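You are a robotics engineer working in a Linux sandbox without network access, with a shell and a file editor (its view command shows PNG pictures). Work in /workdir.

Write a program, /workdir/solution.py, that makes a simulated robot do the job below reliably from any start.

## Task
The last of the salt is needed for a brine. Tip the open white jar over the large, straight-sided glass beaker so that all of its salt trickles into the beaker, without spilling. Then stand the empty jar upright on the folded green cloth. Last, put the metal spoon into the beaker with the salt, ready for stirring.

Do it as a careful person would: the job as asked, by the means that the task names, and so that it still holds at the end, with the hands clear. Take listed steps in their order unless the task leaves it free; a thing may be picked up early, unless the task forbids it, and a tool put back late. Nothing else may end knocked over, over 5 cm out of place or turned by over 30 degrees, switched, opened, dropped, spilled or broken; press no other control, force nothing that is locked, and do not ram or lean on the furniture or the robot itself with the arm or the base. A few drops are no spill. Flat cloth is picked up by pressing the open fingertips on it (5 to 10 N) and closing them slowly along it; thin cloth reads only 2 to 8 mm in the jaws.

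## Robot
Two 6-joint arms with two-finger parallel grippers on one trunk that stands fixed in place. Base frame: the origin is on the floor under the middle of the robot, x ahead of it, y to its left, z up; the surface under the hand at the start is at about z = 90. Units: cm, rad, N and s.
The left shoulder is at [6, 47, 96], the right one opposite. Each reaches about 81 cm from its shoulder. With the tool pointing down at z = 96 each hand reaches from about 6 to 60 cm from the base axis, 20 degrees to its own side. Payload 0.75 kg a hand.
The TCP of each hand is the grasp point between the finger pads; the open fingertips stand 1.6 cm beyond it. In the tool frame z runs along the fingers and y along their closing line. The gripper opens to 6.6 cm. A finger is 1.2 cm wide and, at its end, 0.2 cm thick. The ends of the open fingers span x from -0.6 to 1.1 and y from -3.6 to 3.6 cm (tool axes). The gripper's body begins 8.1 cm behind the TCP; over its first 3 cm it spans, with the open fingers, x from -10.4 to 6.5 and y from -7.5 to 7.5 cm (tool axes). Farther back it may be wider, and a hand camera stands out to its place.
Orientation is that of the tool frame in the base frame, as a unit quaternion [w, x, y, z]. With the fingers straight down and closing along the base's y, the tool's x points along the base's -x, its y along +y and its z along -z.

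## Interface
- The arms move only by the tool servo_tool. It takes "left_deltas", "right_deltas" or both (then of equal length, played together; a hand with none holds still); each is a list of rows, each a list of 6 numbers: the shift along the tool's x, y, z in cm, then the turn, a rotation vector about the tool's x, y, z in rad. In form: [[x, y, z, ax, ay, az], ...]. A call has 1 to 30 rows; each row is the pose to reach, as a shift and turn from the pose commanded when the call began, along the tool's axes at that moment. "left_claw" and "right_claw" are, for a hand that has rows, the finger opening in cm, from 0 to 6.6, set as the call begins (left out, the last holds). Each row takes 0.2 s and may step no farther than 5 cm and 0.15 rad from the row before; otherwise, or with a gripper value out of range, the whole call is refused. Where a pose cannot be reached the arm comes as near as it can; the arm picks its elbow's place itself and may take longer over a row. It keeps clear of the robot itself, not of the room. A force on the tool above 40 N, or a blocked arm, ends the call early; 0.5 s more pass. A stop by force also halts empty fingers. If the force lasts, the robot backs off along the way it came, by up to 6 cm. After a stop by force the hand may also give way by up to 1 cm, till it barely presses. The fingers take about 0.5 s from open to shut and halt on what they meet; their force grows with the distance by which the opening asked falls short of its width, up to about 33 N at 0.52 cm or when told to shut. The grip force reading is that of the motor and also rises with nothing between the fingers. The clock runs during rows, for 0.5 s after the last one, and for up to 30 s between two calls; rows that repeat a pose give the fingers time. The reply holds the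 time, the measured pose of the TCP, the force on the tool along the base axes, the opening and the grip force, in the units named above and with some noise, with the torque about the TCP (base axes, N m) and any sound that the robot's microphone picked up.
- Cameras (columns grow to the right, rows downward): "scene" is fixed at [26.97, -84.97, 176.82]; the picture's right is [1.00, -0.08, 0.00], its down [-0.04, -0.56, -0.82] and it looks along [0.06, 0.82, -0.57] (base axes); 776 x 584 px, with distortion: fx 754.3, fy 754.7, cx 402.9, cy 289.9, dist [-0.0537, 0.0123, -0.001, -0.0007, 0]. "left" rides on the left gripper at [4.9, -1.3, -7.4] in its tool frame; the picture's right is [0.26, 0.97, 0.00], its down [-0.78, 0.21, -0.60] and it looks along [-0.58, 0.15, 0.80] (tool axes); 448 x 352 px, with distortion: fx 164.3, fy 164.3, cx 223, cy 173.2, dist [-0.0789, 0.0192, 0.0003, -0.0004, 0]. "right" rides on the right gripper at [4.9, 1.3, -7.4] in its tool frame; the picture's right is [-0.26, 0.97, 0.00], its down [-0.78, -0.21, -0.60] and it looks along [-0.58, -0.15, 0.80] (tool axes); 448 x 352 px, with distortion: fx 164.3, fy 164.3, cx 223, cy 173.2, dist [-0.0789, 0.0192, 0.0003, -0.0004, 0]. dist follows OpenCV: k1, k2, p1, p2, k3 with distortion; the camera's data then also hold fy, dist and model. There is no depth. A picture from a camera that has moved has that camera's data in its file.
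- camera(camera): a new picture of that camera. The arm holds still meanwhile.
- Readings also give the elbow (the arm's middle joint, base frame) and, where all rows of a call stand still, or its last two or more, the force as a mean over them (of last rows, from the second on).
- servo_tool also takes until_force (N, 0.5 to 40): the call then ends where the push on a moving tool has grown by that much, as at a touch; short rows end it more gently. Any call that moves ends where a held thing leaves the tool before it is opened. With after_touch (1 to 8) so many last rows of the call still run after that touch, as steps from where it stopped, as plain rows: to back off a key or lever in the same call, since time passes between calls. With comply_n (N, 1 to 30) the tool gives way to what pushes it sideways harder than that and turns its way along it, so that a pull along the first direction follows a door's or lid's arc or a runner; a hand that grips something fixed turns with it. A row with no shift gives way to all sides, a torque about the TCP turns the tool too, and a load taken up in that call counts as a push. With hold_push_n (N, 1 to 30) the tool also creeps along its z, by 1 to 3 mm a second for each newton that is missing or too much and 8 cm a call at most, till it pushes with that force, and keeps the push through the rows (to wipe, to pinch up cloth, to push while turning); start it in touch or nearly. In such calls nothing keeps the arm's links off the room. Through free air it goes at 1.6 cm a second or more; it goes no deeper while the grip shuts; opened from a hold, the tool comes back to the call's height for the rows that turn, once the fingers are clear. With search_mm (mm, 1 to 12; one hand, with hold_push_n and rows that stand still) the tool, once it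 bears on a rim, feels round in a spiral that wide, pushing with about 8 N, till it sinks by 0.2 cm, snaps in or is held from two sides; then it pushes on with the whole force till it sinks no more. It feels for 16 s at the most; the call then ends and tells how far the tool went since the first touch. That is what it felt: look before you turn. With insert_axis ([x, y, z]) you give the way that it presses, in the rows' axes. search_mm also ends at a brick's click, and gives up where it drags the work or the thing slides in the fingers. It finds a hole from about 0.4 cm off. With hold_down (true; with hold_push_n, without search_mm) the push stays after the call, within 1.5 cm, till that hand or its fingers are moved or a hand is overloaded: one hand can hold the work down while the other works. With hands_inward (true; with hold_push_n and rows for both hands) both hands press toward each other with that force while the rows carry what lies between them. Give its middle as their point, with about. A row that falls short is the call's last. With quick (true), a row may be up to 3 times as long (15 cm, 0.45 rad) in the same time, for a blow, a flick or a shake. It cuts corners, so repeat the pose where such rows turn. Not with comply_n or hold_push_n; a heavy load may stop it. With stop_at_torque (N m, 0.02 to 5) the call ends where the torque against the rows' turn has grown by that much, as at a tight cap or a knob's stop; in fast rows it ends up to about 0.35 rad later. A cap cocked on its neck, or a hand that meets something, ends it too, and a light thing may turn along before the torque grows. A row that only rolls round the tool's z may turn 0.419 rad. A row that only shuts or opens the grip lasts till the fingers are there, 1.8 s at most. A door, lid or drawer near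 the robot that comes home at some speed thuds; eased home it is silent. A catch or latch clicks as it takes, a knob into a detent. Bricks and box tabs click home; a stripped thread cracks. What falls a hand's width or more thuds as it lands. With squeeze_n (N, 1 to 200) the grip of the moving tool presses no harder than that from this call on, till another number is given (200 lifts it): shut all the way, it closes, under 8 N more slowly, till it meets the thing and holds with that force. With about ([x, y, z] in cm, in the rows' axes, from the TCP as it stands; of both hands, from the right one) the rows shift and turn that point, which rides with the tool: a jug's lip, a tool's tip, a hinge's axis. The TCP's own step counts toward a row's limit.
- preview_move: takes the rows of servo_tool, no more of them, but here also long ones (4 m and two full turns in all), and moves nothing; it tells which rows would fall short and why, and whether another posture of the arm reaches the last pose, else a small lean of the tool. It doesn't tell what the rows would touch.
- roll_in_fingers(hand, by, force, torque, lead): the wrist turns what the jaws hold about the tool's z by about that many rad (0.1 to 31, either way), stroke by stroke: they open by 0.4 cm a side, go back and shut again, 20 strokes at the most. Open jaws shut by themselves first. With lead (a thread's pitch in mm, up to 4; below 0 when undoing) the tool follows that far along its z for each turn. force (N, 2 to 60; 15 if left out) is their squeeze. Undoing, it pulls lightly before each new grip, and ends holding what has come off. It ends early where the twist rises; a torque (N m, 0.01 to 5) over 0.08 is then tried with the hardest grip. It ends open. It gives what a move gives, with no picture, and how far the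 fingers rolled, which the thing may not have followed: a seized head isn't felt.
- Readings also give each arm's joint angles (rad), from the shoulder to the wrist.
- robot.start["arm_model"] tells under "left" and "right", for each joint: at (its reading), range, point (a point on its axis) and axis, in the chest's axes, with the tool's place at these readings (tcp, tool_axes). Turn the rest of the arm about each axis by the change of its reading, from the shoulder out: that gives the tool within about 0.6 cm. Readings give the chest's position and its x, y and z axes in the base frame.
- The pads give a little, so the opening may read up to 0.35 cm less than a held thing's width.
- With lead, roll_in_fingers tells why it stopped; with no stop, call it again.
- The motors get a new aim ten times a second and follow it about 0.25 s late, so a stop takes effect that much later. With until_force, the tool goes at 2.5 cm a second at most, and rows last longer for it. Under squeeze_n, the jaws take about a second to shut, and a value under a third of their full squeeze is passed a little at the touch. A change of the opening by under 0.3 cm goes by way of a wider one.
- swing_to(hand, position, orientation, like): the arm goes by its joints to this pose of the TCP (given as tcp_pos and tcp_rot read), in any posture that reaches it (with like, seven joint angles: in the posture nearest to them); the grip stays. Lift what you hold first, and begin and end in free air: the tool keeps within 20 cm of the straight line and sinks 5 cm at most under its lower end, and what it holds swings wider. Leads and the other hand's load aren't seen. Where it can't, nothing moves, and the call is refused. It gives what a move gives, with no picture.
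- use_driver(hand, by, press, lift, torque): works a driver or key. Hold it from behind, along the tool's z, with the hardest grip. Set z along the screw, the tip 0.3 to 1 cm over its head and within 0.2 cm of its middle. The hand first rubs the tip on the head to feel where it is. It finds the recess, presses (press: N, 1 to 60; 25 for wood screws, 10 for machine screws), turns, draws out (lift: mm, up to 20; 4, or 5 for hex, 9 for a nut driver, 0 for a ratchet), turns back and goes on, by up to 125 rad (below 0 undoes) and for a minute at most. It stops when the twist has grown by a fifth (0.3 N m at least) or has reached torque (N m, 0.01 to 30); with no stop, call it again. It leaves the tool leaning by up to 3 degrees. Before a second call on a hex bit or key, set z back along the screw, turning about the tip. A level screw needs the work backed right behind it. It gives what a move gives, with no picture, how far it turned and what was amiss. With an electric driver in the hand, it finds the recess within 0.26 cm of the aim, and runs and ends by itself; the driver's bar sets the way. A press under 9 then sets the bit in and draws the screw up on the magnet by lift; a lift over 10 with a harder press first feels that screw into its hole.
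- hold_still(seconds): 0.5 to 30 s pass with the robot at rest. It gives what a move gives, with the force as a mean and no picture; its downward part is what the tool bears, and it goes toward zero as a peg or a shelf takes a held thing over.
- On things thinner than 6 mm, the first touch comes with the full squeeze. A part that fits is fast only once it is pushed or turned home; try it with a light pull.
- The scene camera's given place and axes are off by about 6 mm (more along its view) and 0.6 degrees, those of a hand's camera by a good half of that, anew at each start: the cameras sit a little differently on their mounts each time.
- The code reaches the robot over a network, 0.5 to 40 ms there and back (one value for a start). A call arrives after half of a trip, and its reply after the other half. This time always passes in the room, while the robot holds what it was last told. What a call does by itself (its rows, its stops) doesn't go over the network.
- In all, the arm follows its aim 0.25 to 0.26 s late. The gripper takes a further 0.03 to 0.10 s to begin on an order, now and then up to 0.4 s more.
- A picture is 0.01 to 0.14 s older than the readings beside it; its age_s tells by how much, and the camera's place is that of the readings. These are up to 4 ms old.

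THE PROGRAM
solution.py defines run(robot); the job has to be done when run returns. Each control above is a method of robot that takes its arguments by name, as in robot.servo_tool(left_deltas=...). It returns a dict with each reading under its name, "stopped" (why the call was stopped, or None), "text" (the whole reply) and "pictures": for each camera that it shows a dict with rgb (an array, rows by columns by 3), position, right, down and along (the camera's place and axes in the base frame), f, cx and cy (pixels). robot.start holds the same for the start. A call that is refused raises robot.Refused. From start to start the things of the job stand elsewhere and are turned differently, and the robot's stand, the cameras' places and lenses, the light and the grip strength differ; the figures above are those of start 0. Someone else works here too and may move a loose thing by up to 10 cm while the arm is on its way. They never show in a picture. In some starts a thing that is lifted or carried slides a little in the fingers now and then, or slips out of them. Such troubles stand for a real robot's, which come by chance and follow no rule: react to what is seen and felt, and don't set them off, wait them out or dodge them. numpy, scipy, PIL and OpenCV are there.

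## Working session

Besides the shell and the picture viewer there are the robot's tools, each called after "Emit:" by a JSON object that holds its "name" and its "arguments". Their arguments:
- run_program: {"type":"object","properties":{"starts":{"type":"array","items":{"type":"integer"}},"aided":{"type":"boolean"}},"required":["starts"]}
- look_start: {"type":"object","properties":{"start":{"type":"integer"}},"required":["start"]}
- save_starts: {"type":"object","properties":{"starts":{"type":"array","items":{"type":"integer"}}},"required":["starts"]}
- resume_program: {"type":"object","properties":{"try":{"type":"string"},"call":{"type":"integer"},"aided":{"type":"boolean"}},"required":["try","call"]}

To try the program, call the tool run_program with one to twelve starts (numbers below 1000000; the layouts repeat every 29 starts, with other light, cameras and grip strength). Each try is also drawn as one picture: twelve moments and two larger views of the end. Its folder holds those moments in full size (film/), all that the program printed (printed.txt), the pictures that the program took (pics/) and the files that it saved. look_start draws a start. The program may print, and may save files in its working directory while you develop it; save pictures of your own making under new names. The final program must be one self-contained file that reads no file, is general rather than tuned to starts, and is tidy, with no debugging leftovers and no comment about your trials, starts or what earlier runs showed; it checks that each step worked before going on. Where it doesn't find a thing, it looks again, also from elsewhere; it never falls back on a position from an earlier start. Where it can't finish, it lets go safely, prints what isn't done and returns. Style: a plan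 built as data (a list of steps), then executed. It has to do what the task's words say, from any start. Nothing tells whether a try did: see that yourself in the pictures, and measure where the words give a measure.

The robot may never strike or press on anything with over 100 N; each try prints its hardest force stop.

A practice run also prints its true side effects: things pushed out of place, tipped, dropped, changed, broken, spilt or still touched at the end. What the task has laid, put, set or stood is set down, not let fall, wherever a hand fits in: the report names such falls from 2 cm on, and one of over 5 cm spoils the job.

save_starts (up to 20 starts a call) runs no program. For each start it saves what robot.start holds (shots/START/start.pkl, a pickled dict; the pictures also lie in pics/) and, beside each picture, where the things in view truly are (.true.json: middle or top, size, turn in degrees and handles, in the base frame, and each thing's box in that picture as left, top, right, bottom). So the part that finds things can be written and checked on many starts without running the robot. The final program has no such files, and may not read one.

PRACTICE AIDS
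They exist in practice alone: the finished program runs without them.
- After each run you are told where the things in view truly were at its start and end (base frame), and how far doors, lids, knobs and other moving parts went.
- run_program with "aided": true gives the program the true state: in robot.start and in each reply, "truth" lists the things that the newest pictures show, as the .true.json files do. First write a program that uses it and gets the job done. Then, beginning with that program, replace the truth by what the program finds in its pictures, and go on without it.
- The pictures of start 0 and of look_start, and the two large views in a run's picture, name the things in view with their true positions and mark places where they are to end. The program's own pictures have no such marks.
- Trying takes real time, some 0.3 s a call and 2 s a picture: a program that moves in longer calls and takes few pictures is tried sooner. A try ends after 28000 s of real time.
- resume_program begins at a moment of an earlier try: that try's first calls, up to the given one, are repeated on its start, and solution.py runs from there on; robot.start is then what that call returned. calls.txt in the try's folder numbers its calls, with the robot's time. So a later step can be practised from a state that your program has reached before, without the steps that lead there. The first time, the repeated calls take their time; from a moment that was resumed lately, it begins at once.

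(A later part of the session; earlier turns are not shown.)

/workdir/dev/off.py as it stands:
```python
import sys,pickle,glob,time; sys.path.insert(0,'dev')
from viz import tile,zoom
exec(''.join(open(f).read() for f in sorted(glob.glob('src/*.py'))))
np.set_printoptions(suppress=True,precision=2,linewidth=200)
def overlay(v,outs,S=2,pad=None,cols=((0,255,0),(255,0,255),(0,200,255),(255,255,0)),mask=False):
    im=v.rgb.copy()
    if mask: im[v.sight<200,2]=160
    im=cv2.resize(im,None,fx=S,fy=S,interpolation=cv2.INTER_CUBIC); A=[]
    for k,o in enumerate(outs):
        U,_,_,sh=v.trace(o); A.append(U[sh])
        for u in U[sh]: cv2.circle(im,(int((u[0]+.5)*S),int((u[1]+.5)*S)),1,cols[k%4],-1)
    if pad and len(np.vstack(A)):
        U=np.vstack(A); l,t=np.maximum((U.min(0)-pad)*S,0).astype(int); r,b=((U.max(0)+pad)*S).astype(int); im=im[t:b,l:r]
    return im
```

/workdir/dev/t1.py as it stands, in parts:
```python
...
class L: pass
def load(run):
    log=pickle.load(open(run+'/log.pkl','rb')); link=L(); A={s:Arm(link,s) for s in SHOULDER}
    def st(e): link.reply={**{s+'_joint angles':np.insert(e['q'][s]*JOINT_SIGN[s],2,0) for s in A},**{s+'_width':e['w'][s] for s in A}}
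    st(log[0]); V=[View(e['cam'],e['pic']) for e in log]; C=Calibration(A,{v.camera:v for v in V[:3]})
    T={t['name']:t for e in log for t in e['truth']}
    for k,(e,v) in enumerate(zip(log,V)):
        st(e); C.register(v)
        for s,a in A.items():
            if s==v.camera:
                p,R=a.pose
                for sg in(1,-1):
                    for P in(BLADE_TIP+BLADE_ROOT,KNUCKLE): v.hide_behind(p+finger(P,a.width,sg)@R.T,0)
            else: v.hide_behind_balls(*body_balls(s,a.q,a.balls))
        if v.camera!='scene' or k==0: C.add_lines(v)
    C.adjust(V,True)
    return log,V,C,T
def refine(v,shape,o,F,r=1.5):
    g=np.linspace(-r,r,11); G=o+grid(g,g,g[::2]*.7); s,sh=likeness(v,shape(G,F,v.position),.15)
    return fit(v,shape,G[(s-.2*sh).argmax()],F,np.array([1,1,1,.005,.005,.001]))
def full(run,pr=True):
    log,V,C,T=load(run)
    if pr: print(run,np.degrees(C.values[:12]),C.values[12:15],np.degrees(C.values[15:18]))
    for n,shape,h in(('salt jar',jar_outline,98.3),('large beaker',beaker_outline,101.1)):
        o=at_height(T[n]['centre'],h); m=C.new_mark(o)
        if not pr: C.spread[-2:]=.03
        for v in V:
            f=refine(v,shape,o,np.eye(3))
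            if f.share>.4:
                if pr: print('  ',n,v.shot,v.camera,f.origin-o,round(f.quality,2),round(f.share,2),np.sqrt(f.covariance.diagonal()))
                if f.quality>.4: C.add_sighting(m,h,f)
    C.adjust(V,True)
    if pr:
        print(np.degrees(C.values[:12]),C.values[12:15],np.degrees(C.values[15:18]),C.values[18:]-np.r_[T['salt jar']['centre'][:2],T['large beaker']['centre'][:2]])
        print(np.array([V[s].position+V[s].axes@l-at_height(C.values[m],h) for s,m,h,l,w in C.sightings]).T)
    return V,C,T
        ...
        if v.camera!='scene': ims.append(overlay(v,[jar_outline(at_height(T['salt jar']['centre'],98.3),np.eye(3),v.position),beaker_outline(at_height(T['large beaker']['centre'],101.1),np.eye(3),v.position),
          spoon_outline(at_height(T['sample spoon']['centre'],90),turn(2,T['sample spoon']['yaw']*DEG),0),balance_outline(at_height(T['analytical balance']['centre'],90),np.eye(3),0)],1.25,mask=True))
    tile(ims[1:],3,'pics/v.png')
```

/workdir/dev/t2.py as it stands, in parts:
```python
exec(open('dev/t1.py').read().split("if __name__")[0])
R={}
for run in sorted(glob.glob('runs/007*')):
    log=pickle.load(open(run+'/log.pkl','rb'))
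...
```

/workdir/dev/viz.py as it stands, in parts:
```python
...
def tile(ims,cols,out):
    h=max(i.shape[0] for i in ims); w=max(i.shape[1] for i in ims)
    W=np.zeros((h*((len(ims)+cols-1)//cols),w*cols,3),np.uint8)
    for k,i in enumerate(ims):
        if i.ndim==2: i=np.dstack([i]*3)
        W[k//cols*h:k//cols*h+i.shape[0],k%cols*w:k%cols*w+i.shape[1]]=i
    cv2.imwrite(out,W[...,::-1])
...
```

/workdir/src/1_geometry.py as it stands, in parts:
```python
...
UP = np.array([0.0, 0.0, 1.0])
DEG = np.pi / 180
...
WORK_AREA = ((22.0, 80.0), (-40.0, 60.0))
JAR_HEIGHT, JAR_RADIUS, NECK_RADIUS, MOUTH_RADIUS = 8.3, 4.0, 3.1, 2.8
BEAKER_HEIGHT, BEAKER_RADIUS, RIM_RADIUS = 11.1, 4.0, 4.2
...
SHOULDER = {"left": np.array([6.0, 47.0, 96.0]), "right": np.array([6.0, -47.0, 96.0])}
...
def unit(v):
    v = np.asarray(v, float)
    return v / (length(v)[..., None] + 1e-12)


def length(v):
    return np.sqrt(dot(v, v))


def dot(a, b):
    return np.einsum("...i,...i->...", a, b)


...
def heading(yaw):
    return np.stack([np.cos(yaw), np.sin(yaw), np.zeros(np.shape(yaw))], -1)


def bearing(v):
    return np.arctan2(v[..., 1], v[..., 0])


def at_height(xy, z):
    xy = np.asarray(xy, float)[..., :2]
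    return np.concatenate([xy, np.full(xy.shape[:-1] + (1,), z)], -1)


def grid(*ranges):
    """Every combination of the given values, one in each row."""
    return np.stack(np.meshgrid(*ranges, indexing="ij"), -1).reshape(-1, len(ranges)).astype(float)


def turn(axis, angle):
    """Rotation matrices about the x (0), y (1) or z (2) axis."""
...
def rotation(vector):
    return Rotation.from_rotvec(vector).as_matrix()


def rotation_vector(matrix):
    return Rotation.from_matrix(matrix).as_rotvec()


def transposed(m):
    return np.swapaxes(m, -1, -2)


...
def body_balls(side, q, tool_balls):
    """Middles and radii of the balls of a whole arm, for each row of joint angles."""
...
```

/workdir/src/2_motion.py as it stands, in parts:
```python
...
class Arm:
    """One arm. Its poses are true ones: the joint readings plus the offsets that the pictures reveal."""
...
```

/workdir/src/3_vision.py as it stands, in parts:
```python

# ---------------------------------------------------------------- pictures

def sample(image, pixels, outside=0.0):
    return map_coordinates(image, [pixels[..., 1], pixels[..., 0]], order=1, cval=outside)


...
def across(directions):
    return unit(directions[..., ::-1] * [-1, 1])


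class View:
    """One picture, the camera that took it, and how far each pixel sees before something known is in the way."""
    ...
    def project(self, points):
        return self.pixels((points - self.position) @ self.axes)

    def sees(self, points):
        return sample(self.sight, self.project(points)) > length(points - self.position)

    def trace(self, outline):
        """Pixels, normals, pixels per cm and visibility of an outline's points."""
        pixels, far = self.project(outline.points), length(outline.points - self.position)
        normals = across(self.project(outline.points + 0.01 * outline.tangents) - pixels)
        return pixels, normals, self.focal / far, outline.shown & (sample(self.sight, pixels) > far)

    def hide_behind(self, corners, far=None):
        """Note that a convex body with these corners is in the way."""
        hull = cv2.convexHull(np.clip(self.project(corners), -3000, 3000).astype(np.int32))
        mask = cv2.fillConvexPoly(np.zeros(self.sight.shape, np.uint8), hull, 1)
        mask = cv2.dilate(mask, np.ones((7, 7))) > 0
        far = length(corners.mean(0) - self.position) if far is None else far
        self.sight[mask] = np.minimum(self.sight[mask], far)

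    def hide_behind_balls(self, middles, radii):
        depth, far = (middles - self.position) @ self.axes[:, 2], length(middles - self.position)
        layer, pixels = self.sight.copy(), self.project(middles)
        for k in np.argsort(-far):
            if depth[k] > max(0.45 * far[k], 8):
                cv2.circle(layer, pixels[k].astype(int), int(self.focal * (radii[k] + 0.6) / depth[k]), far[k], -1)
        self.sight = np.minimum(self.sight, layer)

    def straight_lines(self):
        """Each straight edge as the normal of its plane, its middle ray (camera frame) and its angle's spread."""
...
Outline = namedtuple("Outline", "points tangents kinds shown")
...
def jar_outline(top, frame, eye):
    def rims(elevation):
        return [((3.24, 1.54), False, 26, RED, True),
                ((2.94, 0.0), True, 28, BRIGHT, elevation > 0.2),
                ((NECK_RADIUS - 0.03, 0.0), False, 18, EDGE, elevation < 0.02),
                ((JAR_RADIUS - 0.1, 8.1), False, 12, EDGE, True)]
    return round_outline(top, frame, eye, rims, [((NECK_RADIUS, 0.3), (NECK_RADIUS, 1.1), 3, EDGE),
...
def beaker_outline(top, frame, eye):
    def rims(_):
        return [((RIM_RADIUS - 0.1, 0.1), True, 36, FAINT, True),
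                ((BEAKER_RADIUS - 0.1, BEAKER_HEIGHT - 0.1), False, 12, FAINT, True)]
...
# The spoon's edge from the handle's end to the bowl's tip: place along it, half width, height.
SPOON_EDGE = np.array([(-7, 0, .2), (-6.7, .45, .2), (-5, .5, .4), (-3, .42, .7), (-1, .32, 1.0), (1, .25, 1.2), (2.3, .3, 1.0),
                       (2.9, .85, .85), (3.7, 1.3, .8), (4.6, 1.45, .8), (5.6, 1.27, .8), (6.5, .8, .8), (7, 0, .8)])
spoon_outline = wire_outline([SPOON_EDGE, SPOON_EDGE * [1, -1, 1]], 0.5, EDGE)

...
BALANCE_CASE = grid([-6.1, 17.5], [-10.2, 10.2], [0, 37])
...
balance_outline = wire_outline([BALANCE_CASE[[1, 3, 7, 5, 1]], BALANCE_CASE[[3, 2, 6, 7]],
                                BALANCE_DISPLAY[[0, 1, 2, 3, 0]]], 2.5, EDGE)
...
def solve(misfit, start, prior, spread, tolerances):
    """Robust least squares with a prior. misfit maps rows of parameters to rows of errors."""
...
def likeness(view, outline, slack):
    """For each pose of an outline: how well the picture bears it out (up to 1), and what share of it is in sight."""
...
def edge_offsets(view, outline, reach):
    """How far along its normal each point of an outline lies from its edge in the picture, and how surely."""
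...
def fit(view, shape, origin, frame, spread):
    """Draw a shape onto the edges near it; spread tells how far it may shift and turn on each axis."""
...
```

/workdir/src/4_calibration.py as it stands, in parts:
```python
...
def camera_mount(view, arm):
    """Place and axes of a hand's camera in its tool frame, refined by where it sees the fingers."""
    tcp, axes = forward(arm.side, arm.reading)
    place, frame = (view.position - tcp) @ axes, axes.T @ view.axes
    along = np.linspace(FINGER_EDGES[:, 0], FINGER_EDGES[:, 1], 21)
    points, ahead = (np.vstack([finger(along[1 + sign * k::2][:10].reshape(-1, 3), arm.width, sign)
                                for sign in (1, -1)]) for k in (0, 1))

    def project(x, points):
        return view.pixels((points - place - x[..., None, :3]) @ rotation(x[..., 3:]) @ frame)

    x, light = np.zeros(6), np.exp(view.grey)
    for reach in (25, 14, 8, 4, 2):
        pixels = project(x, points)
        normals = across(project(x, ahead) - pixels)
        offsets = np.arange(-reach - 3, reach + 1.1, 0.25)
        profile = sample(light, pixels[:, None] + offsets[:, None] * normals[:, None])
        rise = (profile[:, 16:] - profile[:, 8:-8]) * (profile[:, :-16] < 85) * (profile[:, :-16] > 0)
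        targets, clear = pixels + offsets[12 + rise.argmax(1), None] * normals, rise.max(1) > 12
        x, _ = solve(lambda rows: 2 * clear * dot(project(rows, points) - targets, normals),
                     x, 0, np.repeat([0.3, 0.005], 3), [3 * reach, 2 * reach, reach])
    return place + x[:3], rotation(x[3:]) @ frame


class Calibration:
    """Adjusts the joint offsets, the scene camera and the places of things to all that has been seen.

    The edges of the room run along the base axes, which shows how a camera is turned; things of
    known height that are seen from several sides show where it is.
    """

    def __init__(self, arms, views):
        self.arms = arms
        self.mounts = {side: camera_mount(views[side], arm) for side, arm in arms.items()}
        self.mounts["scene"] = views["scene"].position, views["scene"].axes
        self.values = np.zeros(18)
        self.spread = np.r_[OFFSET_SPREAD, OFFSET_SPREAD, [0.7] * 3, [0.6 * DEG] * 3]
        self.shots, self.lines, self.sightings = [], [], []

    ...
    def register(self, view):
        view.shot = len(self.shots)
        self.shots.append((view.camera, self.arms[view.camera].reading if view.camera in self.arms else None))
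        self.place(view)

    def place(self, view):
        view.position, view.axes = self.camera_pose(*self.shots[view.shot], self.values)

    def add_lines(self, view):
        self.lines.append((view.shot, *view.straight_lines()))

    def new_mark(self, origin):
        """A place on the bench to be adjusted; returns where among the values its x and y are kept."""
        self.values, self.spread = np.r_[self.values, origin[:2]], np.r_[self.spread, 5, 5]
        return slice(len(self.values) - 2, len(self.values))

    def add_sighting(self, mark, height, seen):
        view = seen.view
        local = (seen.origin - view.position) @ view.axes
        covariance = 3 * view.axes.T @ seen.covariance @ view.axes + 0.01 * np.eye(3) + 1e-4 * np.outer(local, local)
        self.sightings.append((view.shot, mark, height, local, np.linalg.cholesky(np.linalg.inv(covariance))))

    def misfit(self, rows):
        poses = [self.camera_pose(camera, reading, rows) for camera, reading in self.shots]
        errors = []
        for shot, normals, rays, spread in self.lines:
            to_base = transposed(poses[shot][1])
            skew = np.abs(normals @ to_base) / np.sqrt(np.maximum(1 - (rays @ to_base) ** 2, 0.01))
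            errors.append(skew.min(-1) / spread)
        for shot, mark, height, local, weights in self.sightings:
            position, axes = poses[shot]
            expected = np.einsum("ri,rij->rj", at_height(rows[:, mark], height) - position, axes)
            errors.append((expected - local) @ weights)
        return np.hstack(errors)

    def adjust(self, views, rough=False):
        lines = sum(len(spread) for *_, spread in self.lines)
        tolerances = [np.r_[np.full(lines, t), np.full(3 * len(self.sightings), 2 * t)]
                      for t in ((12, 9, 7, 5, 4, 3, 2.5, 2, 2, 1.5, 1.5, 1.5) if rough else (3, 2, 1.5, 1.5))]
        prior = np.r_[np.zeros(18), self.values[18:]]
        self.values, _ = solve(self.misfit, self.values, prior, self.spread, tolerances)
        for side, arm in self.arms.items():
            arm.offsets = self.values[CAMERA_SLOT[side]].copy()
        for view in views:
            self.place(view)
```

```bash
cd /workdir; python3 - <<'E'
s=open('src/3_vision.py').read()
s=s.replace("((2.94, 0.0), True","((2.96, 0.04), True").replace("((JAR_RADIUS - 0.1, 8.1)","((JAR_RADIUS - 0.07, 7.85)").replace("((RIM_RADIUS - 0.1, 0.1)","((RIM_RADIUS, 0.1)")
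open('src/3_vision.py','w').write(s)
s=open('src/4_calibration.py').read()
a=s.index("    x, light = np.zeros(6)"); b=s.index("class Calibration")
s=s[:a]+'''    def rise(pixels, normals, gap):
        inside, outside = (sample(view.grey, pixels + sign * gap * normals, 9) for sign in (-1, 1))
        return (outside - inside) * (inside < np.log(95)) * (outside < 9)

    x = np.zeros(6)
    shifts = grid(*[np.arange(-1.2, 1.3, 0.12)] * 3, [0], [0], [0])
    normals = across(project(x, ahead) - project(x, points))
    x = shifts[np.clip(rise(project(shifts, points), normals, 2.5), -0.4, 0.4).sum(1).argmax()]
    for reach in (5, 3, 2):
        pixels = project(x, points)
        normals = across(project(x, ahead) - pixels)
        offsets = np.arange(-reach, reach + 0.1, 0.25)[:, None]
        edge = rise(pixels[:, None] + offsets * normals[:, None], normals[:, None], 1)
        targets, clear = pixels + (offsets[edge.argmax(1)] + 0.3) * normals, edge.max(1) > 0.2
        x, _ = solve(lambda rows: 2 * clear * dot(project(rows, points) - targets, normals),
                     x, 0, np.repeat([0.3, 0.004], 3), [3 * reach, 2 * reach, reach])
    return place + x[:3], rotation(x[3:]) @ frame


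'''+s[b:]
open('src/4_calibration.py','w').write(s)
E
python3 dev/t2.py | head -8; cat > dev/t3.py <<'E'
exec(open('dev/t1.py').read().split("if __name__")[0])
M=[]
for k in range(40):
    st=pickle.load(open(f'shots/{k}/start.pkl','rb')); l=L(); l.reply=st
    for s in SHOULDER:
        a=Arm(l,s); v=View(s,st['pictures'][s]); p,F=camera_mount(v,a); t,R=a.pose
        M.append(np.r_[p-(v.position-t)@R,np.degrees(rotation_vector(F@(R.T@v.axes).T))])
M=np.array(M); print(M[::2].mean(0),M[1::2].mean(0),M.std(0),np.abs(M).max(0))
ims=[]
for run in sorted(glob.glob('runs/007*')):
    V,C,T=full(run,False); o=at_height(T['sample spoon']['centre'],90); F=turn(2,T['sample spoon']['yaw']*DEG)
    for v in V[-3:]:
        e=(v.position-o)@F; side=abs(e[1])>.6*e[2]
        g=grid(np.arange(2.5,-2.5,-1/32),np.arange(-8.5,8.5,1/32)); P=np.c_[g[:,1],0*g[:,0],g[:,0]] if side else np.c_[g[:,1],g[:,0],np.interp(g[:,1],SPOON_EDGE[:,0],SPOON_EDGE[:,2])]
        uv=v.project(o+P@F.T).reshape(160,544,2).astype(np.float32); im=cv2.remap(v.rgb,uv,None,cv2.INTER_CUBIC)
        for x,y in grid(range(-8,9),range(-2,3)): cv2.circle(im,(int((x+8.5)*32),int((2.5-y)*32)),1,(255,0,0) if x*y else (0,0,255),-1)
        cv2.putText(im,('side ' if side else 'top ')+str(e.round()),(0,152),0,.45,(0,120,0)); ims.append(im)
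tile(ims,3,'pics/v.png')
E
python3 dev/t3.py
```

```text
runs/007_start0 left [ 4.32 -1.12 -6.79 -0.3   0.    0.24] [ 4.32 -1.11 -6.79 -0.3  -0.1   0.27] [0.   0.01 0.01 0.02 0.06 0.04]
runs/007_start0 right [ 5.    1.34 -6.96  0.05 -0.05 -0.06] [ 5.01  1.35 -6.98  0.07 -0.11 -0.01] [0.01 0.02 0.01 0.07 0.04 0.07]
runs/007_start11 left [ 4.65 -1.38 -7.16 -0.16  0.22  0.03] [ 4.66 -1.36 -7.18 -0.06  0.1   0.14] [0.01 0.02 0.01 0.06 0.08 0.09]
runs/007_start11 right [ 4.54  1.34 -7.26  0.04  0.23  0.18] [ 4.53  1.34 -7.28  0.09  0.2   0.13] [0.01 0.01 0.01 0.05 0.05 0.04]
runs/007_start6 left [ 4.6  -1.   -6.72 -0.35  0.15 -0.06] [ 4.6  -0.98 -6.73 -0.23  0.15  0.05] [0.   0.02 0.03 0.1  0.04 0.07]
runs/007_start6 right [ 4.37  0.89 -6.69  0.22 -0.19 -0.08] [ 4.36  0.89 -6.74  0.2  -0.16 -0.08] [0.01 0.01 0.02 0.05 0.06 0.04]
runs/007_start9 left [ 5.   -0.99 -7.75 -0.04 -0.06 -0.26] [ 5.01 -0.98 -7.75 -0.02 -0.06 -0.17] [0.   0.01 0.01 0.02 0.03 0.07]
runs/007_start9 right [ 4.89  1.09 -6.97 -0.01 -0.07 -0.25] [ 4.89  1.1  -6.99  0.04 -0.08 -0.13] [0.   0.01 0.01 0.06 0.03 0.05]
[ 0.03  0.06 -0.01 -0.18  0.03 -0.01] [ 0.03  0.02 -0.07  0.04  0.   -0.05] [0.3  0.21 0.36 0.2  0.14 0.17] [0.77 0.48 0.98 0.6  0.35 0.63]
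```

View /workdir/pics/v.png

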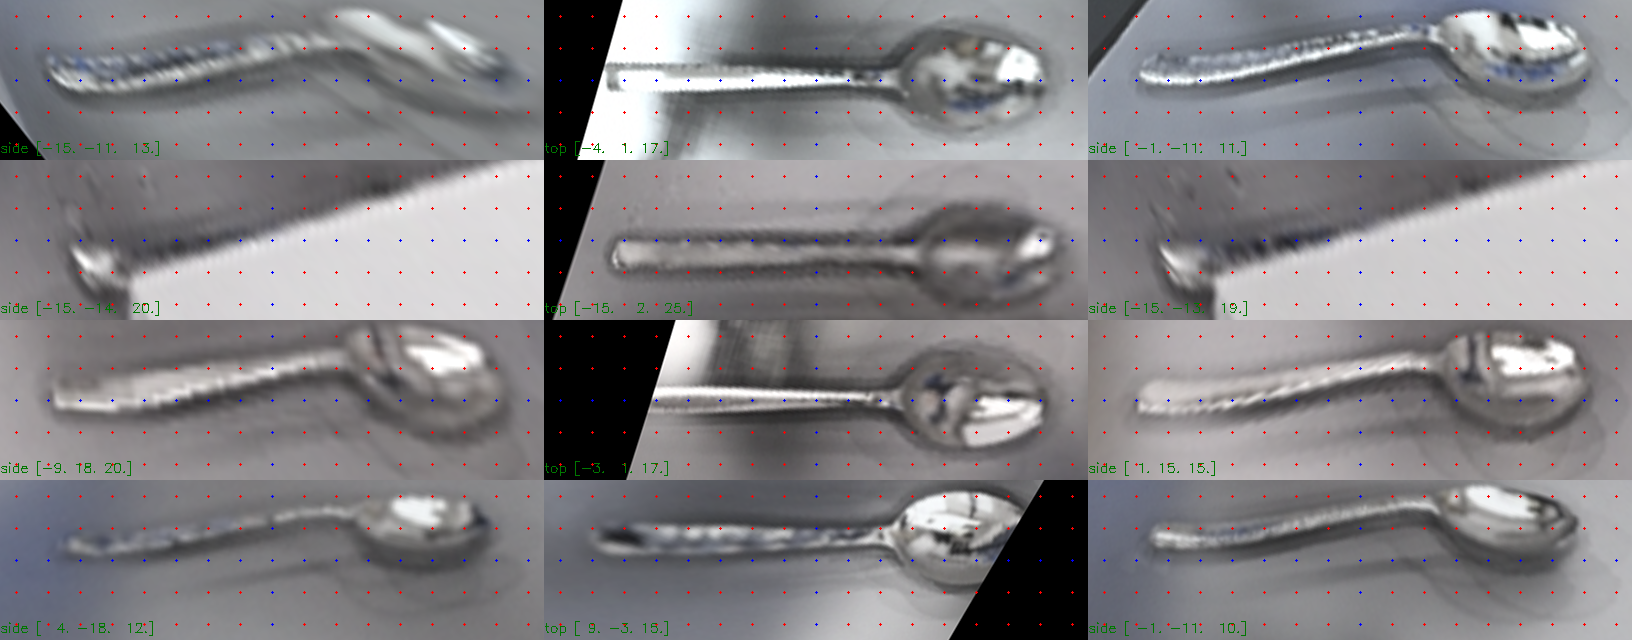

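```bash
cd /workdir; python3 - <<'E'
s=open('src/3_vision.py').read()
a=s.index("SPOON_EDGE = "); b=s.index("spoon_outline = ")
s=s[:a]+'''SPOON_EDGE = np.array([(-7, 0, 0.2), (-6.8, 0.42, 0.2), (-5, 0.47, 0.2), (-3, 0.44, 0.48), (0, 0.34, 1.0),
                       (1.5, 0.25, 1.2), (2.3, 0.3, 1.2), (2.9, 0.9, 1.1), (3.7, 1.33, 1.0), (4.6, 1.45, 0.9),
                       (5.6, 1.3, 0.8), (6.5, 0.85, 0.7), (6.9, 0.4, 0.65), (7, 0, 0.65)])
'''+s[b:]
s+='''

def fit_near(view, shape, origin, frame, doubt, spread):
    """Fit a shape that may be as much as doubt away from where it is thought to be."""
    steps = np.linspace(-doubt, doubt, 9)
    shifts = grid(steps, steps, steps[::4]) @ view.axes.T
    support, share = likeness(view, shape(origin + shifts, frame, view.position), doubt / 8)
    return fit(view, shape, origin + shifts[(support - 0.2 * share - 0.02 * length(shifts)).argmax()], frame, spread)
'''
open('src/3_vision.py','w').write(s)
s=open('src/4_calibration.py').read()
s=s.replace("self.shots, self.lines, self.sightings = [], [], []","self.shots, self.lines, self.sightings = [], {}, {}")
s=s.replace('''        view.shot = len(self.shots)
        self.shots.append((view.camera, self.arms[view.camera].reading if view.camera in self.arms else None))
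        self.place(view)
''','''        """Give the view the number of its camera's posture, and its place by what is known so far."""
        reading = self.arms[view.camera].reading if view.camera in self.arms else np.zeros(6)
        same = [camera == view.camera and np.abs(reading - then).max() < 0.0015 for camera, then in self.shots]
        view.shot = (same + [True]).index(True)
        if not any(same):
            self.shots.append((view.camera, reading))
        self.place(view)
''')
s=s.replace("        self.lines.append((view.shot, *view.straight_lines()))","        if view.shot not in self.lines:\n            self.lines[view.shot] = view.straight_lines()")
s=s.replace("returns where among the values its x and y are kept","returns where among the values its x and y begin").replace("return slice(len(self.values) - 2, len(self.values))","return len(self.values) - 2")
s=s.replace("self.sightings.append((view.shot, mark, height, local, np.linalg.cholesky(np.linalg.inv(covariance))))","self.sightings[view.shot, mark] = height, local, np.linalg.cholesky(np.linalg.inv(covariance))")
s=s.replace("for shot, normals, rays, spread in self.lines:","for shot, (normals, rays, spread) in self.lines.items():").replace("for shot, mark, height, local, weights in self.sightings:","for (shot, mark), (height, local, weights) in self.sightings.items():").replace("rows[:, mark]","rows[:, mark:mark + 2]").replace("in self.lines)","in self.lines.values())")
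open('src/4_calibration.py','w').write(s)
E
cat > src/5_things.py <<'E'


# ---------------------------------------------------------------- finding things

def drum(top, frame, circles, count=16):
    """Points on circles (radius, depth under the top) round the z axis of a frame."""
    around = heading(np.arange(count) * 2 * np.pi / count)
    return top + np.vstack([radius * around - depth * UP for radius, depth in circles]) @ frame.T


def weight(fits):
    """How much several views together speak for a thing being where they were fitted."""
    return sum(max(seen.quality - 0.3, -0.1) * seen.share for seen in fits)


class Thing:
    """Something on the bench that is known by its outline."""

    def __init__(self, name, shape, height, good, turns=1, step=0.6):
        self.name, self.shape, self.height, self.good, self.step = name, shape, height, good, step
        self.frames = turn(2, np.arange(turns) * 2 * np.pi / turns)
        self.origin, self.frame, self.mark = None, np.eye(3), None

    def fits(self, views, origin, frame, doubt):
        spread = np.array([1, 1, 1, 0.008, 0.008, 0.1 if len(self.frames) > 1 else 0.005])
        fits = [fit_near(view, self.shape, origin, frame, doubt, spread) for view in views
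                if view.trace(self.shape(origin, frame, view.position))[3].mean() > 0.2]
        return [seen for seen in fits if seen.share > 0.3]

    def likely_places(self, views, area, doubt):
        xs, ys = (np.arange(low, high, self.step) for low, high in area)
        origins = at_height(grid(xs, ys), self.height)
        total = 0
        for view in views:
            score = np.zeros((len(self.frames), len(origins)))
            wanted = maximum_filter(view.sees(origins).reshape(len(xs), -1), int(10 / self.step)).ravel()
            for k, frame in enumerate(self.frames if wanted.any() else []):
                outline = self.shape(origins[wanted], frame, view.position)
                sparse = Outline(outline.points[..., ::2, :], outline.tangents[..., ::2, :],
                                 outline.kinds[::2], outline.shown[..., ::2])
                support, share = likeness(view, sparse, self.step / 3)
                score[k, wanted] = support - 0.15 * share
            total += maximum_filter(score.reshape(-1, len(xs), len(ys)), (1,) + 2 * (1 + int(1.2 * doubt / self.step),))
        peaks = np.flatnonzero(total == maximum_filter(total, (5, 7, 7), mode=("wrap", "nearest", "nearest")))
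        best = peaks[np.argsort(-total.ravel()[peaks])[:4]]
        return [(origins[k % len(origins)], self.frames[k // len(origins)]) for k in best]
E
cat > dev/t4.py <<'E'
exec(open('dev/t1.py').read().split("def refine")[0].replace("link=L();","log=log[:6]; link=L();"))
for run in sorted(glob.glob('runs/007*')):
    log,V,C,T=load(run); print(run)
    for n,th,area in(('analytical balance',Thing('b',balance_outline,90,.5,step=1.),((35,65),(-55,-15))),('salt jar',Thing('j',jar_outline,98.3,.6),WORK_AREA),('large beaker',Thing('b',beaker_outline,101.1,.45),WORK_AREA),('sample spoon',Thing('s',spoon_outline,90,.5,48,.7),((22,65),(-38,25)))):
        t=time.time(); P=th.likely_places(V,area,1.5); t=time.time()-t; o=at_height(T[n]['centre'],th.height); print(' ',n,round(t,1))
        for p,F in P[:3]:
            f=th.fits(V,p,F,1.2); print('    ',(p-o)[:2],round((bearing(F[:,0])/DEG-T[n]['yaw']+180)%360-180) if 'spoon' in n else '',round(weight(f),2),' '.join(f'{x.view.shot}:{x.quality:.2f}/{x.share:.1f}' for x in f))
        for v in V:
            if 'bal' in n and v.sees(o+20*UP): v.hide_behind(o+BALANCE_CASE)
            if 'jar' in n and v.sees(o): v.hide_behind(drum(o,np.eye(3),[(3.1,0),(4,3),(4,8.3)]))
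E
python3 dev/t4.py
```

```text
runs/007_start0
  analytical balance 0.1
     [ 2.2 -1. ]  0.58 0:0.42/0.6 4:0.80/0.5 5:0.60/0.9
     [  2.2 -12. ]  0.26 2:0.32/0.4 4:0.38/0.3 5:0.53/1.0
     [  3.2 -12. ]  0.27 2:0.34/0.4 4:0.38/0.3 5:0.53/1.0Traceback (most recent call last):
  File "/workdir/dev/t4.py", line 9, in <module>
    if 'bal' in n and v.sees(o+20*UP): v.hide_behind(o+BALANCE_CASE)
                      ~~~~~~^^^^^^^^^
  File "<string>", line 500, in sees
  File "<string>", line 441, in sample
    raise RuntimeError('input and output rank must be > 0')
RuntimeError: input and output rank must be > 0
```

```bash
cd /workdir; python3 - <<'E'
s=open('src/3_vision.py').read()
s=s.replace("    return map_coordinates(image, [pixels[..., 1], pixels[..., 0]], order=1, cval=outside)","    return map_coordinates(image, pixels.reshape(-1, 2).T[::-1], order=1, cval=outside).reshape(pixels.shape[:-1])")
open('src/3_vision.py','w').write(s)
E
python3 dev/t4.py; cat > dev/t5.py <<'E'
exec(open('dev/off.py').read()); import json
ims=[]
for k in (1,6,8,13,20,26):
    st=pickle.load(open(f'shots/{k}/start.pkl','rb')); T={t['name']:t for t in json.load(open(f'shots/{k}/pics/000_scene.true.json'))['things']}
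    v=View('scene',st['pictures']['scene']); o=at_height(T['salt jar']['centre'],98.3); f=fit_near(v,jar_outline,o,np.eye(3),3,np.array([1,1,1,.01,.01,.01]))
    v.axes=rotation(np.cross(unit(f.origin-v.position),unit(o-v.position)))@v.axes
    ims.append(overlay(v,[balance_outline(at_height(T['analytical balance']['centre'],90),np.eye(3),0)],1.5,15))
tile(ims,3,'pics/v.png')
E
python3 dev/t5.py
```

```text
runs/007_start0
  analytical balance 0.1
     [ 2.2 -1. ]  0.58 0:0.42/0.6 4:0.80/0.5 5:0.60/0.9
     [  2.2 -12. ]  0.26 2:0.32/0.4 4:0.38/0.3 5:0.53/1.0
     [  3.2 -12. ]  0.27 2:0.34/0.4 4:0.38/0.3 5:0.53/1.0
  salt jar 1.5
     [ 0.2 -0.2]  2.13 0:1.06/1.0 1:1.06/0.6 3:0.92/1.0 4:1.05/0.4
     [0.2 0.4]  2.14 0:1.07/1.0 1:1.06/0.6 3:0.92/1.0 4:1.06/0.4
     [ 0.2 -0.8]  2.14 0:1.07/1.0 1:1.06/0.6 3:0.92/1.0 4:1.06/0.4
  large beaker 0.8
     [ 0.2 -0.3]  0.37 0:0.36/1.0 3:0.39/0.4 4:0.47/1.0 5:0.52/0.5
     [0.8 0.3]  0.37 0:0.36/1.0 3:0.39/0.4 4:0.48/1.0 5:0.50/0.5
     [ 0.8 -0.3]  0.37 0:0.36/1.0 3:0.39/0.4 4:0.47/1.0 5:0.52/0.5
  sample spoon 7.2
     [0.4 0.2] 4 1.37 0:0.71/1.0 3:0.72/1.0 4:0.73/0.6 5:0.59/1.0
     [-0.3  0.2] 4 1.31 0:0.71/1.0 3:0.67/1.0 4:0.74/0.6 5:0.56/1.0
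     [  6.7 -20.8] -4 1.06 0:0.05/0.5 2:0.43/1.0 3:0.74/0.7 4:0.69/1.0 5:0.58/1.0
runs/007_start11
  analytical balance 0.1
     [1.2 0. ]  0.63 0:0.45/0.7 4:0.79/0.4 5:0.62/1.0
     [  1.2 -10. ]  0.14 0:0.11/0.5 2:0.15/0.3 5:0.52/1.0
     [ -7.8 -14. ]  0.07 0:0.00/0.4 2:-0.12/0.4 5:0.47/0.9
  salt jar 1.5
     [0.6 0.3]  1.99 0:1.03/1.0 3:0.73/0.6 4:0.84/1.0 5:0.75/1.0
     [-0.6  0.3]  1.99 0:1.03/1.0 3:0.73/0.6 4:0.84/1.0 5:0.75/1.0
     [-0.6  0.9]  1.99 0:1.03/1.0 3:0.73/0.6 4:0.84/1.0 5:0.75/1.0
  large beaker 0.8
     [0.1 0. ]  0.64 0:0.64/1.0 4:0.40/0.7 5:0.54/1.0
     [ 0.1 -0.6]  0.65 0:0.64/1.0 4:0.40/0.7 5:0.53/1.0
     [0.1 1.2]  0.64 0:0.64/1.0 4:0.40/0.7 5:0.54/1.0
  sample spoon 7.3
     [-0.5 -1.1] 8 1.21 0:0.64/1.0 2:0.75/0.7 4:0.66/1.0 5:0.50/1.0
     [-12.4   3.1] 90 1.16 0:0.69/1.0 2:0.63/0.7 4:0.56/1.0 5:0.82/0.6
     [-13.1  -1.8] -90 1.11 0:0.90/0.6 2:0.59/1.0 4:0.44/1.0 5:0.61/1.0
runs/007_start6
  analytical balance 0.1
     [ 1.2 -1. ]  0.69 0:0.53/0.6 4:0.75/0.5 5:0.61/1.0
     [  1.2 -10. ]  0.26 0:0.24/0.4 2:0.38/0.4 4:0.36/0.4 5:0.54/1.0
     [-5.8  6. ]  -0.07 0:-0.01/0.8 4:0.23/0.6 5:0.35/0.9
  salt jar 1.6
     [0.8 0. ]  2.13 0:1.12/1.0 3:0.68/1.0 4:0.85/1.0 5:0.76/0.8
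     [-0.4 -0.6]  2.13 0:1.12/1.0 3:0.68/1.0 4:0.85/1.0 5:0.76/0.8
     [-0.4  0.6]  2.13 0:1.12/1.0 3:0.68/1.0 4:0.85/1.0 5:0.76/0.8
  large beaker 0.9
     [1. 1.]  0.72 0:0.67/1.0 4:0.35/1.0 5:0.59/1.0
     [1.  0.4]  0.74 0:0.68/1.0 4:0.37/1.0 5:0.60/1.0
     [ 1.  -0.8]  0.75 0:0.68/1.0 4:0.38/1.0 5:0.59/1.0
  sample spoon 8.2
     [ 0.1 39.4] 52 1.46 0:0.73/1.0 1:0.59/1.0 3:0.73/1.0 4:0.84/0.6
     [  0.1 -10.3] -106 1.0 2:0.23/0.6 3:0.77/0.9 4:0.74/1.0 5:0.46/1.0
     [ 0.8 40.1] -121 1.12 0:0.75/1.0 1:0.67/0.8 3:0.58/1.0 4:0.47/0.6
runs/007_start9
  analytical balance 0.1
     [ 1.2 -1. ]  1.21 0:0.79/1.0 2:0.69/0.3 4:0.73/0.7 5:0.63/0.9
     [ -1.8 -16. ]  0.16 0:0.19/0.9 2:0.36/0.5 5:0.54/0.9
     [17.2  0. ]  -0.07 0:0.27/1.0 4:0.31/0.8 5:0.25/0.8
  salt jar 1.7
     [0.4 0.6]  1.43 0:1.08/1.0 1:0.95/1.0
     [-0.2  0. ]  1.43 0:1.08/1.0 1:0.95/1.0
     [0.4 0. ]  1.43 0:1.08/1.0 1:0.95/1.0
  large beaker 1.0
     [0.8 0.5]  0.58 0:0.50/1.0 4:0.37/1.0 5:0.68/0.8
     [-21.4  33.5]  0.49 0:0.56/0.9 1:0.43/0.7 3:0.65/0.4
     [-7.  32.9]  0.14 0:0.38/0.9 1:0.06/0.4 3:0.42/1.0 4:0.28/0.5
  sample spoon 8.6
     [  5.5 -22.2] 52 1.02 0:0.74/0.8 2:0.23/1.0 3:0.72/0.7 4:0.66/1.0 5:0.38/1.0
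     [  7.6 -21.5] -136 1.06 0:0.45/0.8 2:0.20/0.9 3:0.74/0.9 4:0.73/1.0 5:0.52/1.0
     [  4.8 -21.5] -128 1.01 0:0.55/0.8 2:0.16/1.0 3:0.67/1.0 4:0.72/1.0 5:0.40/1.0
```

View /workdir/pics/v.png

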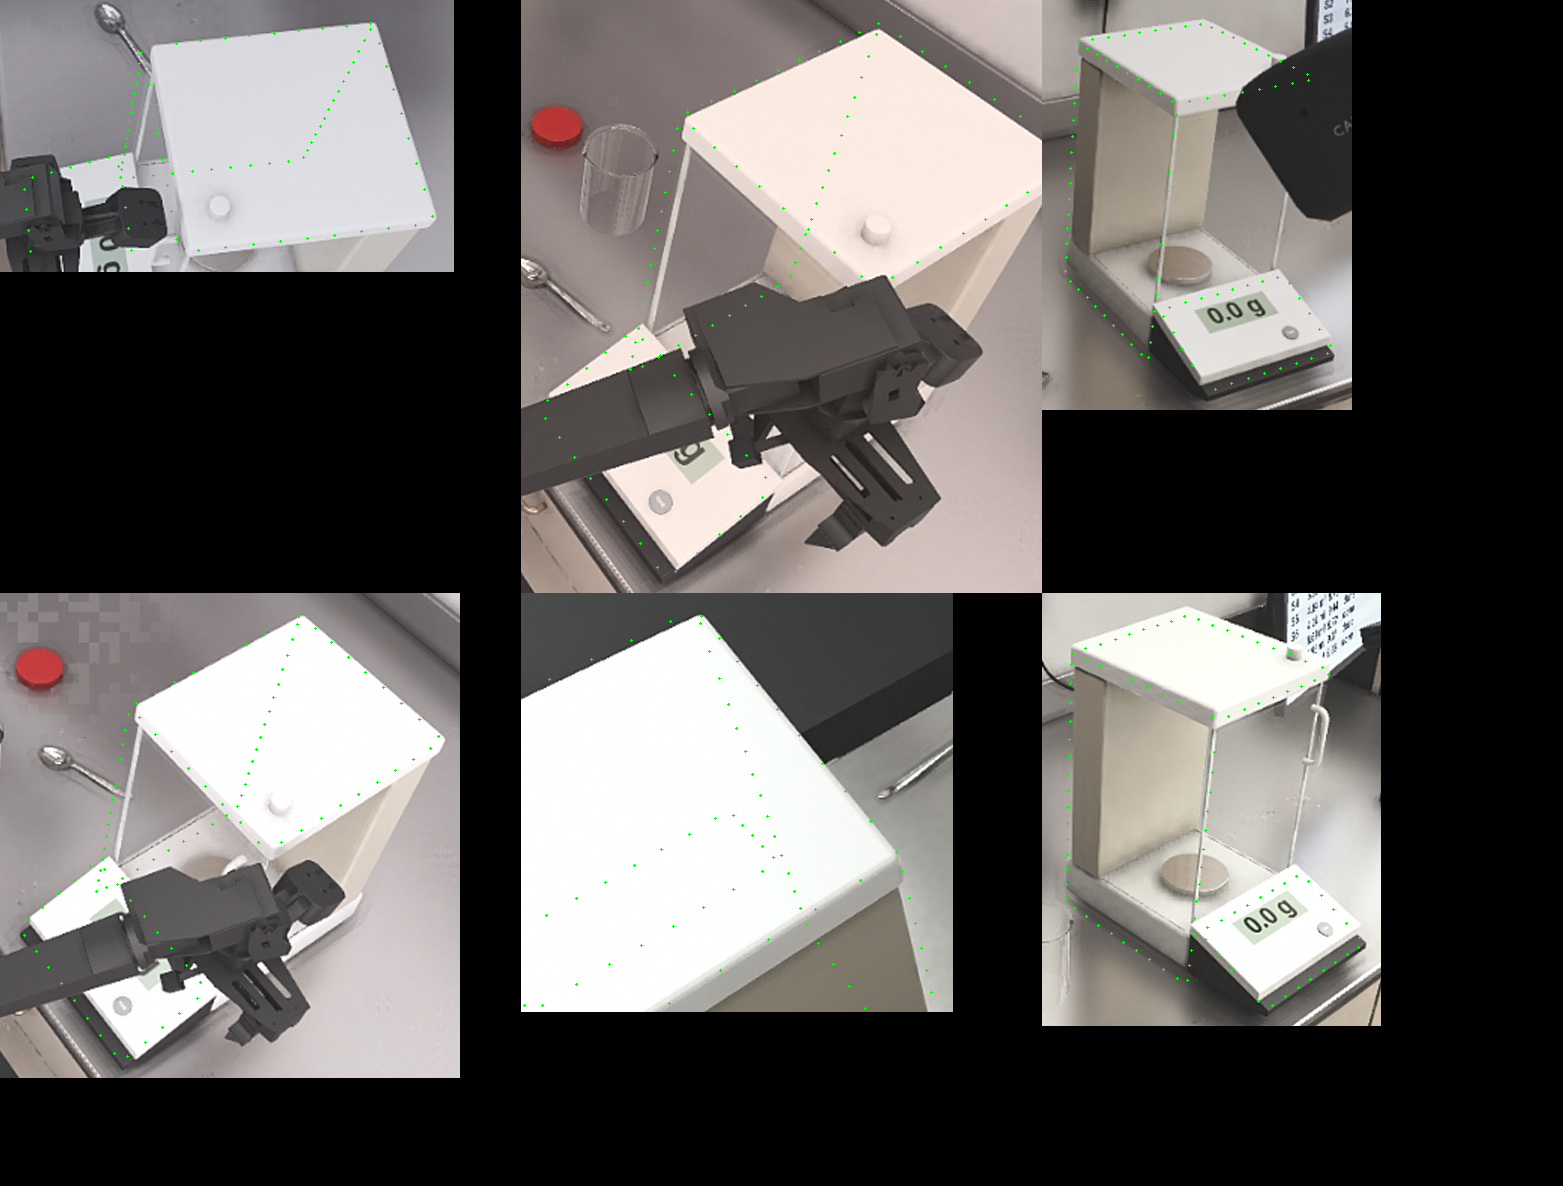

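```bash
cd /workdir; cat > dev/t6.py <<'E'
exec(open('dev/off.py').read()); import json
def mk(d):
    x0,x1,yt,zt,xp,yp,yb,xb,yc,xd0,zd0,xd1,zd1,yd=d
    top=[(x0,-yt,zt),(x0,yt,zt),(x1,yt,zt),(x1,-yt,zt),(x0,-yt,zt)]; disp=[(xd1,yd,zd1),(xd0,yd,zd0),(xd0,-yd,zd0),(xd1,-yd,zd1),(xd1,yd,zd1)]
    segs=list(zip(top,top[1:]))+list(zip(disp,disp[1:]))+[((xp,yp,10),(xp,yp,35)),((-5,yb,0),(17,yb,0)),((xb,yc,7),(xb,yc,35))]
    S=np.array(segs,float); P=np.linspace(S[:,0],S[:,1],12,axis=1)[:,1:-1].reshape(-1,3); Tn=np.repeat(unit(S[:,1]-S[:,0]),10,0)
    def o(origin,frame,eye):
        sh=np.ones(len(P),bool); sh[-20:]=eye[1]>0
        return Outline(origin[...,None,:]+P@transposed(frame),Tn@transposed(frame),np.zeros(len(P),int),sh)
    return o
d=np.array([-6.2,17.6,9.7,37.6,-5.7,9.2,9.8,17.4,9.4,-17.6,4.3,-7,10,9.7]); D=[]
for k in range(40):
    st=pickle.load(open(f'shots/{k}/start.pkl','rb')); T={t['name']:t for t in json.load(open(f'shots/{k}/pics/000_scene.true.json'))['things']}
    v=View('scene',st['pictures']['scene']); l=type('L',(),{'reply':st}); a=Arm(l,'right'); v.hide_behind_balls(*body_balls('right',a.q,a.balls))
    n,r,s=v.straight_lines()
    w,_=solve(lambda x:np.abs(n@transposed(rotation(x)@v.axes)).min(-1)/s,np.zeros(3),0,np.full(3,.01),[5,3,2,1.5,1.5]); v.axes=rotation(w)@v.axes
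    D.append((v,at_height(T['analytical balance']['centre'],90)))
for it in range(4):
    A=[];B=[];E=[];Q=[]
    for v,o in D:
        f=fit_near(v,mk(d),o,np.eye(3),1.5,np.array([.5,.5,.5,.002,.002,.002])); Q.append(f.quality)
        if f.quality<.5: continue
        O=mk(d)(f.origin,f.frame,v.position); t,nr,su=edge_offsets(v,O,4); px=v.project(O.points); E.append(f.origin-o)
        A.append(np.stack([dot(v.project(mk(d+.01*e)(f.origin,f.frame,v.position).points)-px,nr)/.01 for e in np.eye(14)],1)[su>.4]); B.append(dot(t-px,nr)[su>.4])
    A=np.vstack(A);B=np.concatenate(B); x,_=solve(lambda r:r@A.T-B,np.zeros(14),0,np.ones(14),[3,2,1.5]); d=d+x; print(d,np.median(E,0),np.std(E,0),np.median(Q),np.min(Q))
E
python3 dev/t6.py
```

```text
[ -6.2   17.57   9.71  37.61  -5.67   9.2    9.86  16.7    9.4  -17.67   4.39  -6.44   9.69   9.77] [ 0.34  0.06 -0.93] [1.05 0.98 1.22] 0.7201939846287302 0.31080579273783027
[ -6.19  17.53   9.72  37.61  -5.65   9.2    9.84  16.7    9.37 -17.74   4.58  -6.03   9.3    9.8 ] [ 0.44  0.21 -0.93] [0.97 0.83 0.93] 0.745464220874871 0.31170903367119124
[ -6.18  17.49   9.73  37.61  -5.64   9.21   9.84  16.69   9.38 -17.78   4.71  -5.87   9.15   9.81] [ 0.43  0.28 -1.11] [0.77 0.88 0.86] 0.7479546409435665 0.3117904277349248
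[ -6.17  17.46   9.75  37.6   -5.61   9.23   9.85  16.7    9.39 -17.76   4.77  -5.81   9.1    9.82] [ 0.37  0.35 -1.06] [0.75 0.85 0.87] 0.7544833241086546 0.3159041637556892
```

```bash
cd /workdir; cat > dev/t7.py <<'E'
exec(open('dev/t1.py').read().split("if __name__")[0])
exec(open('dev/t6.py').read().split("d=np.array")[0].split('\n',1)[1])
d=np.array([-5.9,17.8,9.75,36.9,-5.3,9.3,9.85,17,9.4,-17.5,4.1,-5.8,8.6,9.8]); D=[]
for run in sorted(glob.glob('runs/007*')):
    V,C,T=full(run,False); D+=[(v,at_height(T['analytical balance']['centre'],90)) for v in V]
for it in range(4):
    A=[];B=[]
    for v,o in D:
        O=mk(d)(o,np.eye(3),v.position); t,nr,su=edge_offsets(v,O,6-it); px=v.project(O.points)
        A.append(np.stack([dot(v.project(mk(d+.01*e)(o,np.eye(3),v.position).points)-px,nr)/.01 for e in np.eye(14)],1)[su>.4]); B.append(dot(t-px,nr)[su>.4])
    A=np.vstack(A);B=np.concatenate(B); x,_=solve(lambda r:r@A.T-B,np.zeros(14),0,np.ones(14),[3,2,1.5]); d=d+x; print(d)
E
python3 dev/t7.py
```

```text
[ -5.93  17.47  10.13  36.94  -5.22   9.37   9.87  16.93   9.83 -17.19   4.35  -5.4    8.59  10.18]
[ -5.93  17.47  10.15  36.94  -5.2    9.44   9.95  16.91   9.85 -17.13   4.44  -5.37   8.57  10.26]
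[ -5.93  17.47  10.14  36.94  -5.18   9.57  10.09  16.91   9.85 -17.12   4.45  -5.37   8.57  10.28]
[ -5.93  17.47  10.14  36.94  -5.17   9.62  10.04  16.91   9.85 -17.12   4.45  -5.37   8.57  10.28]
```

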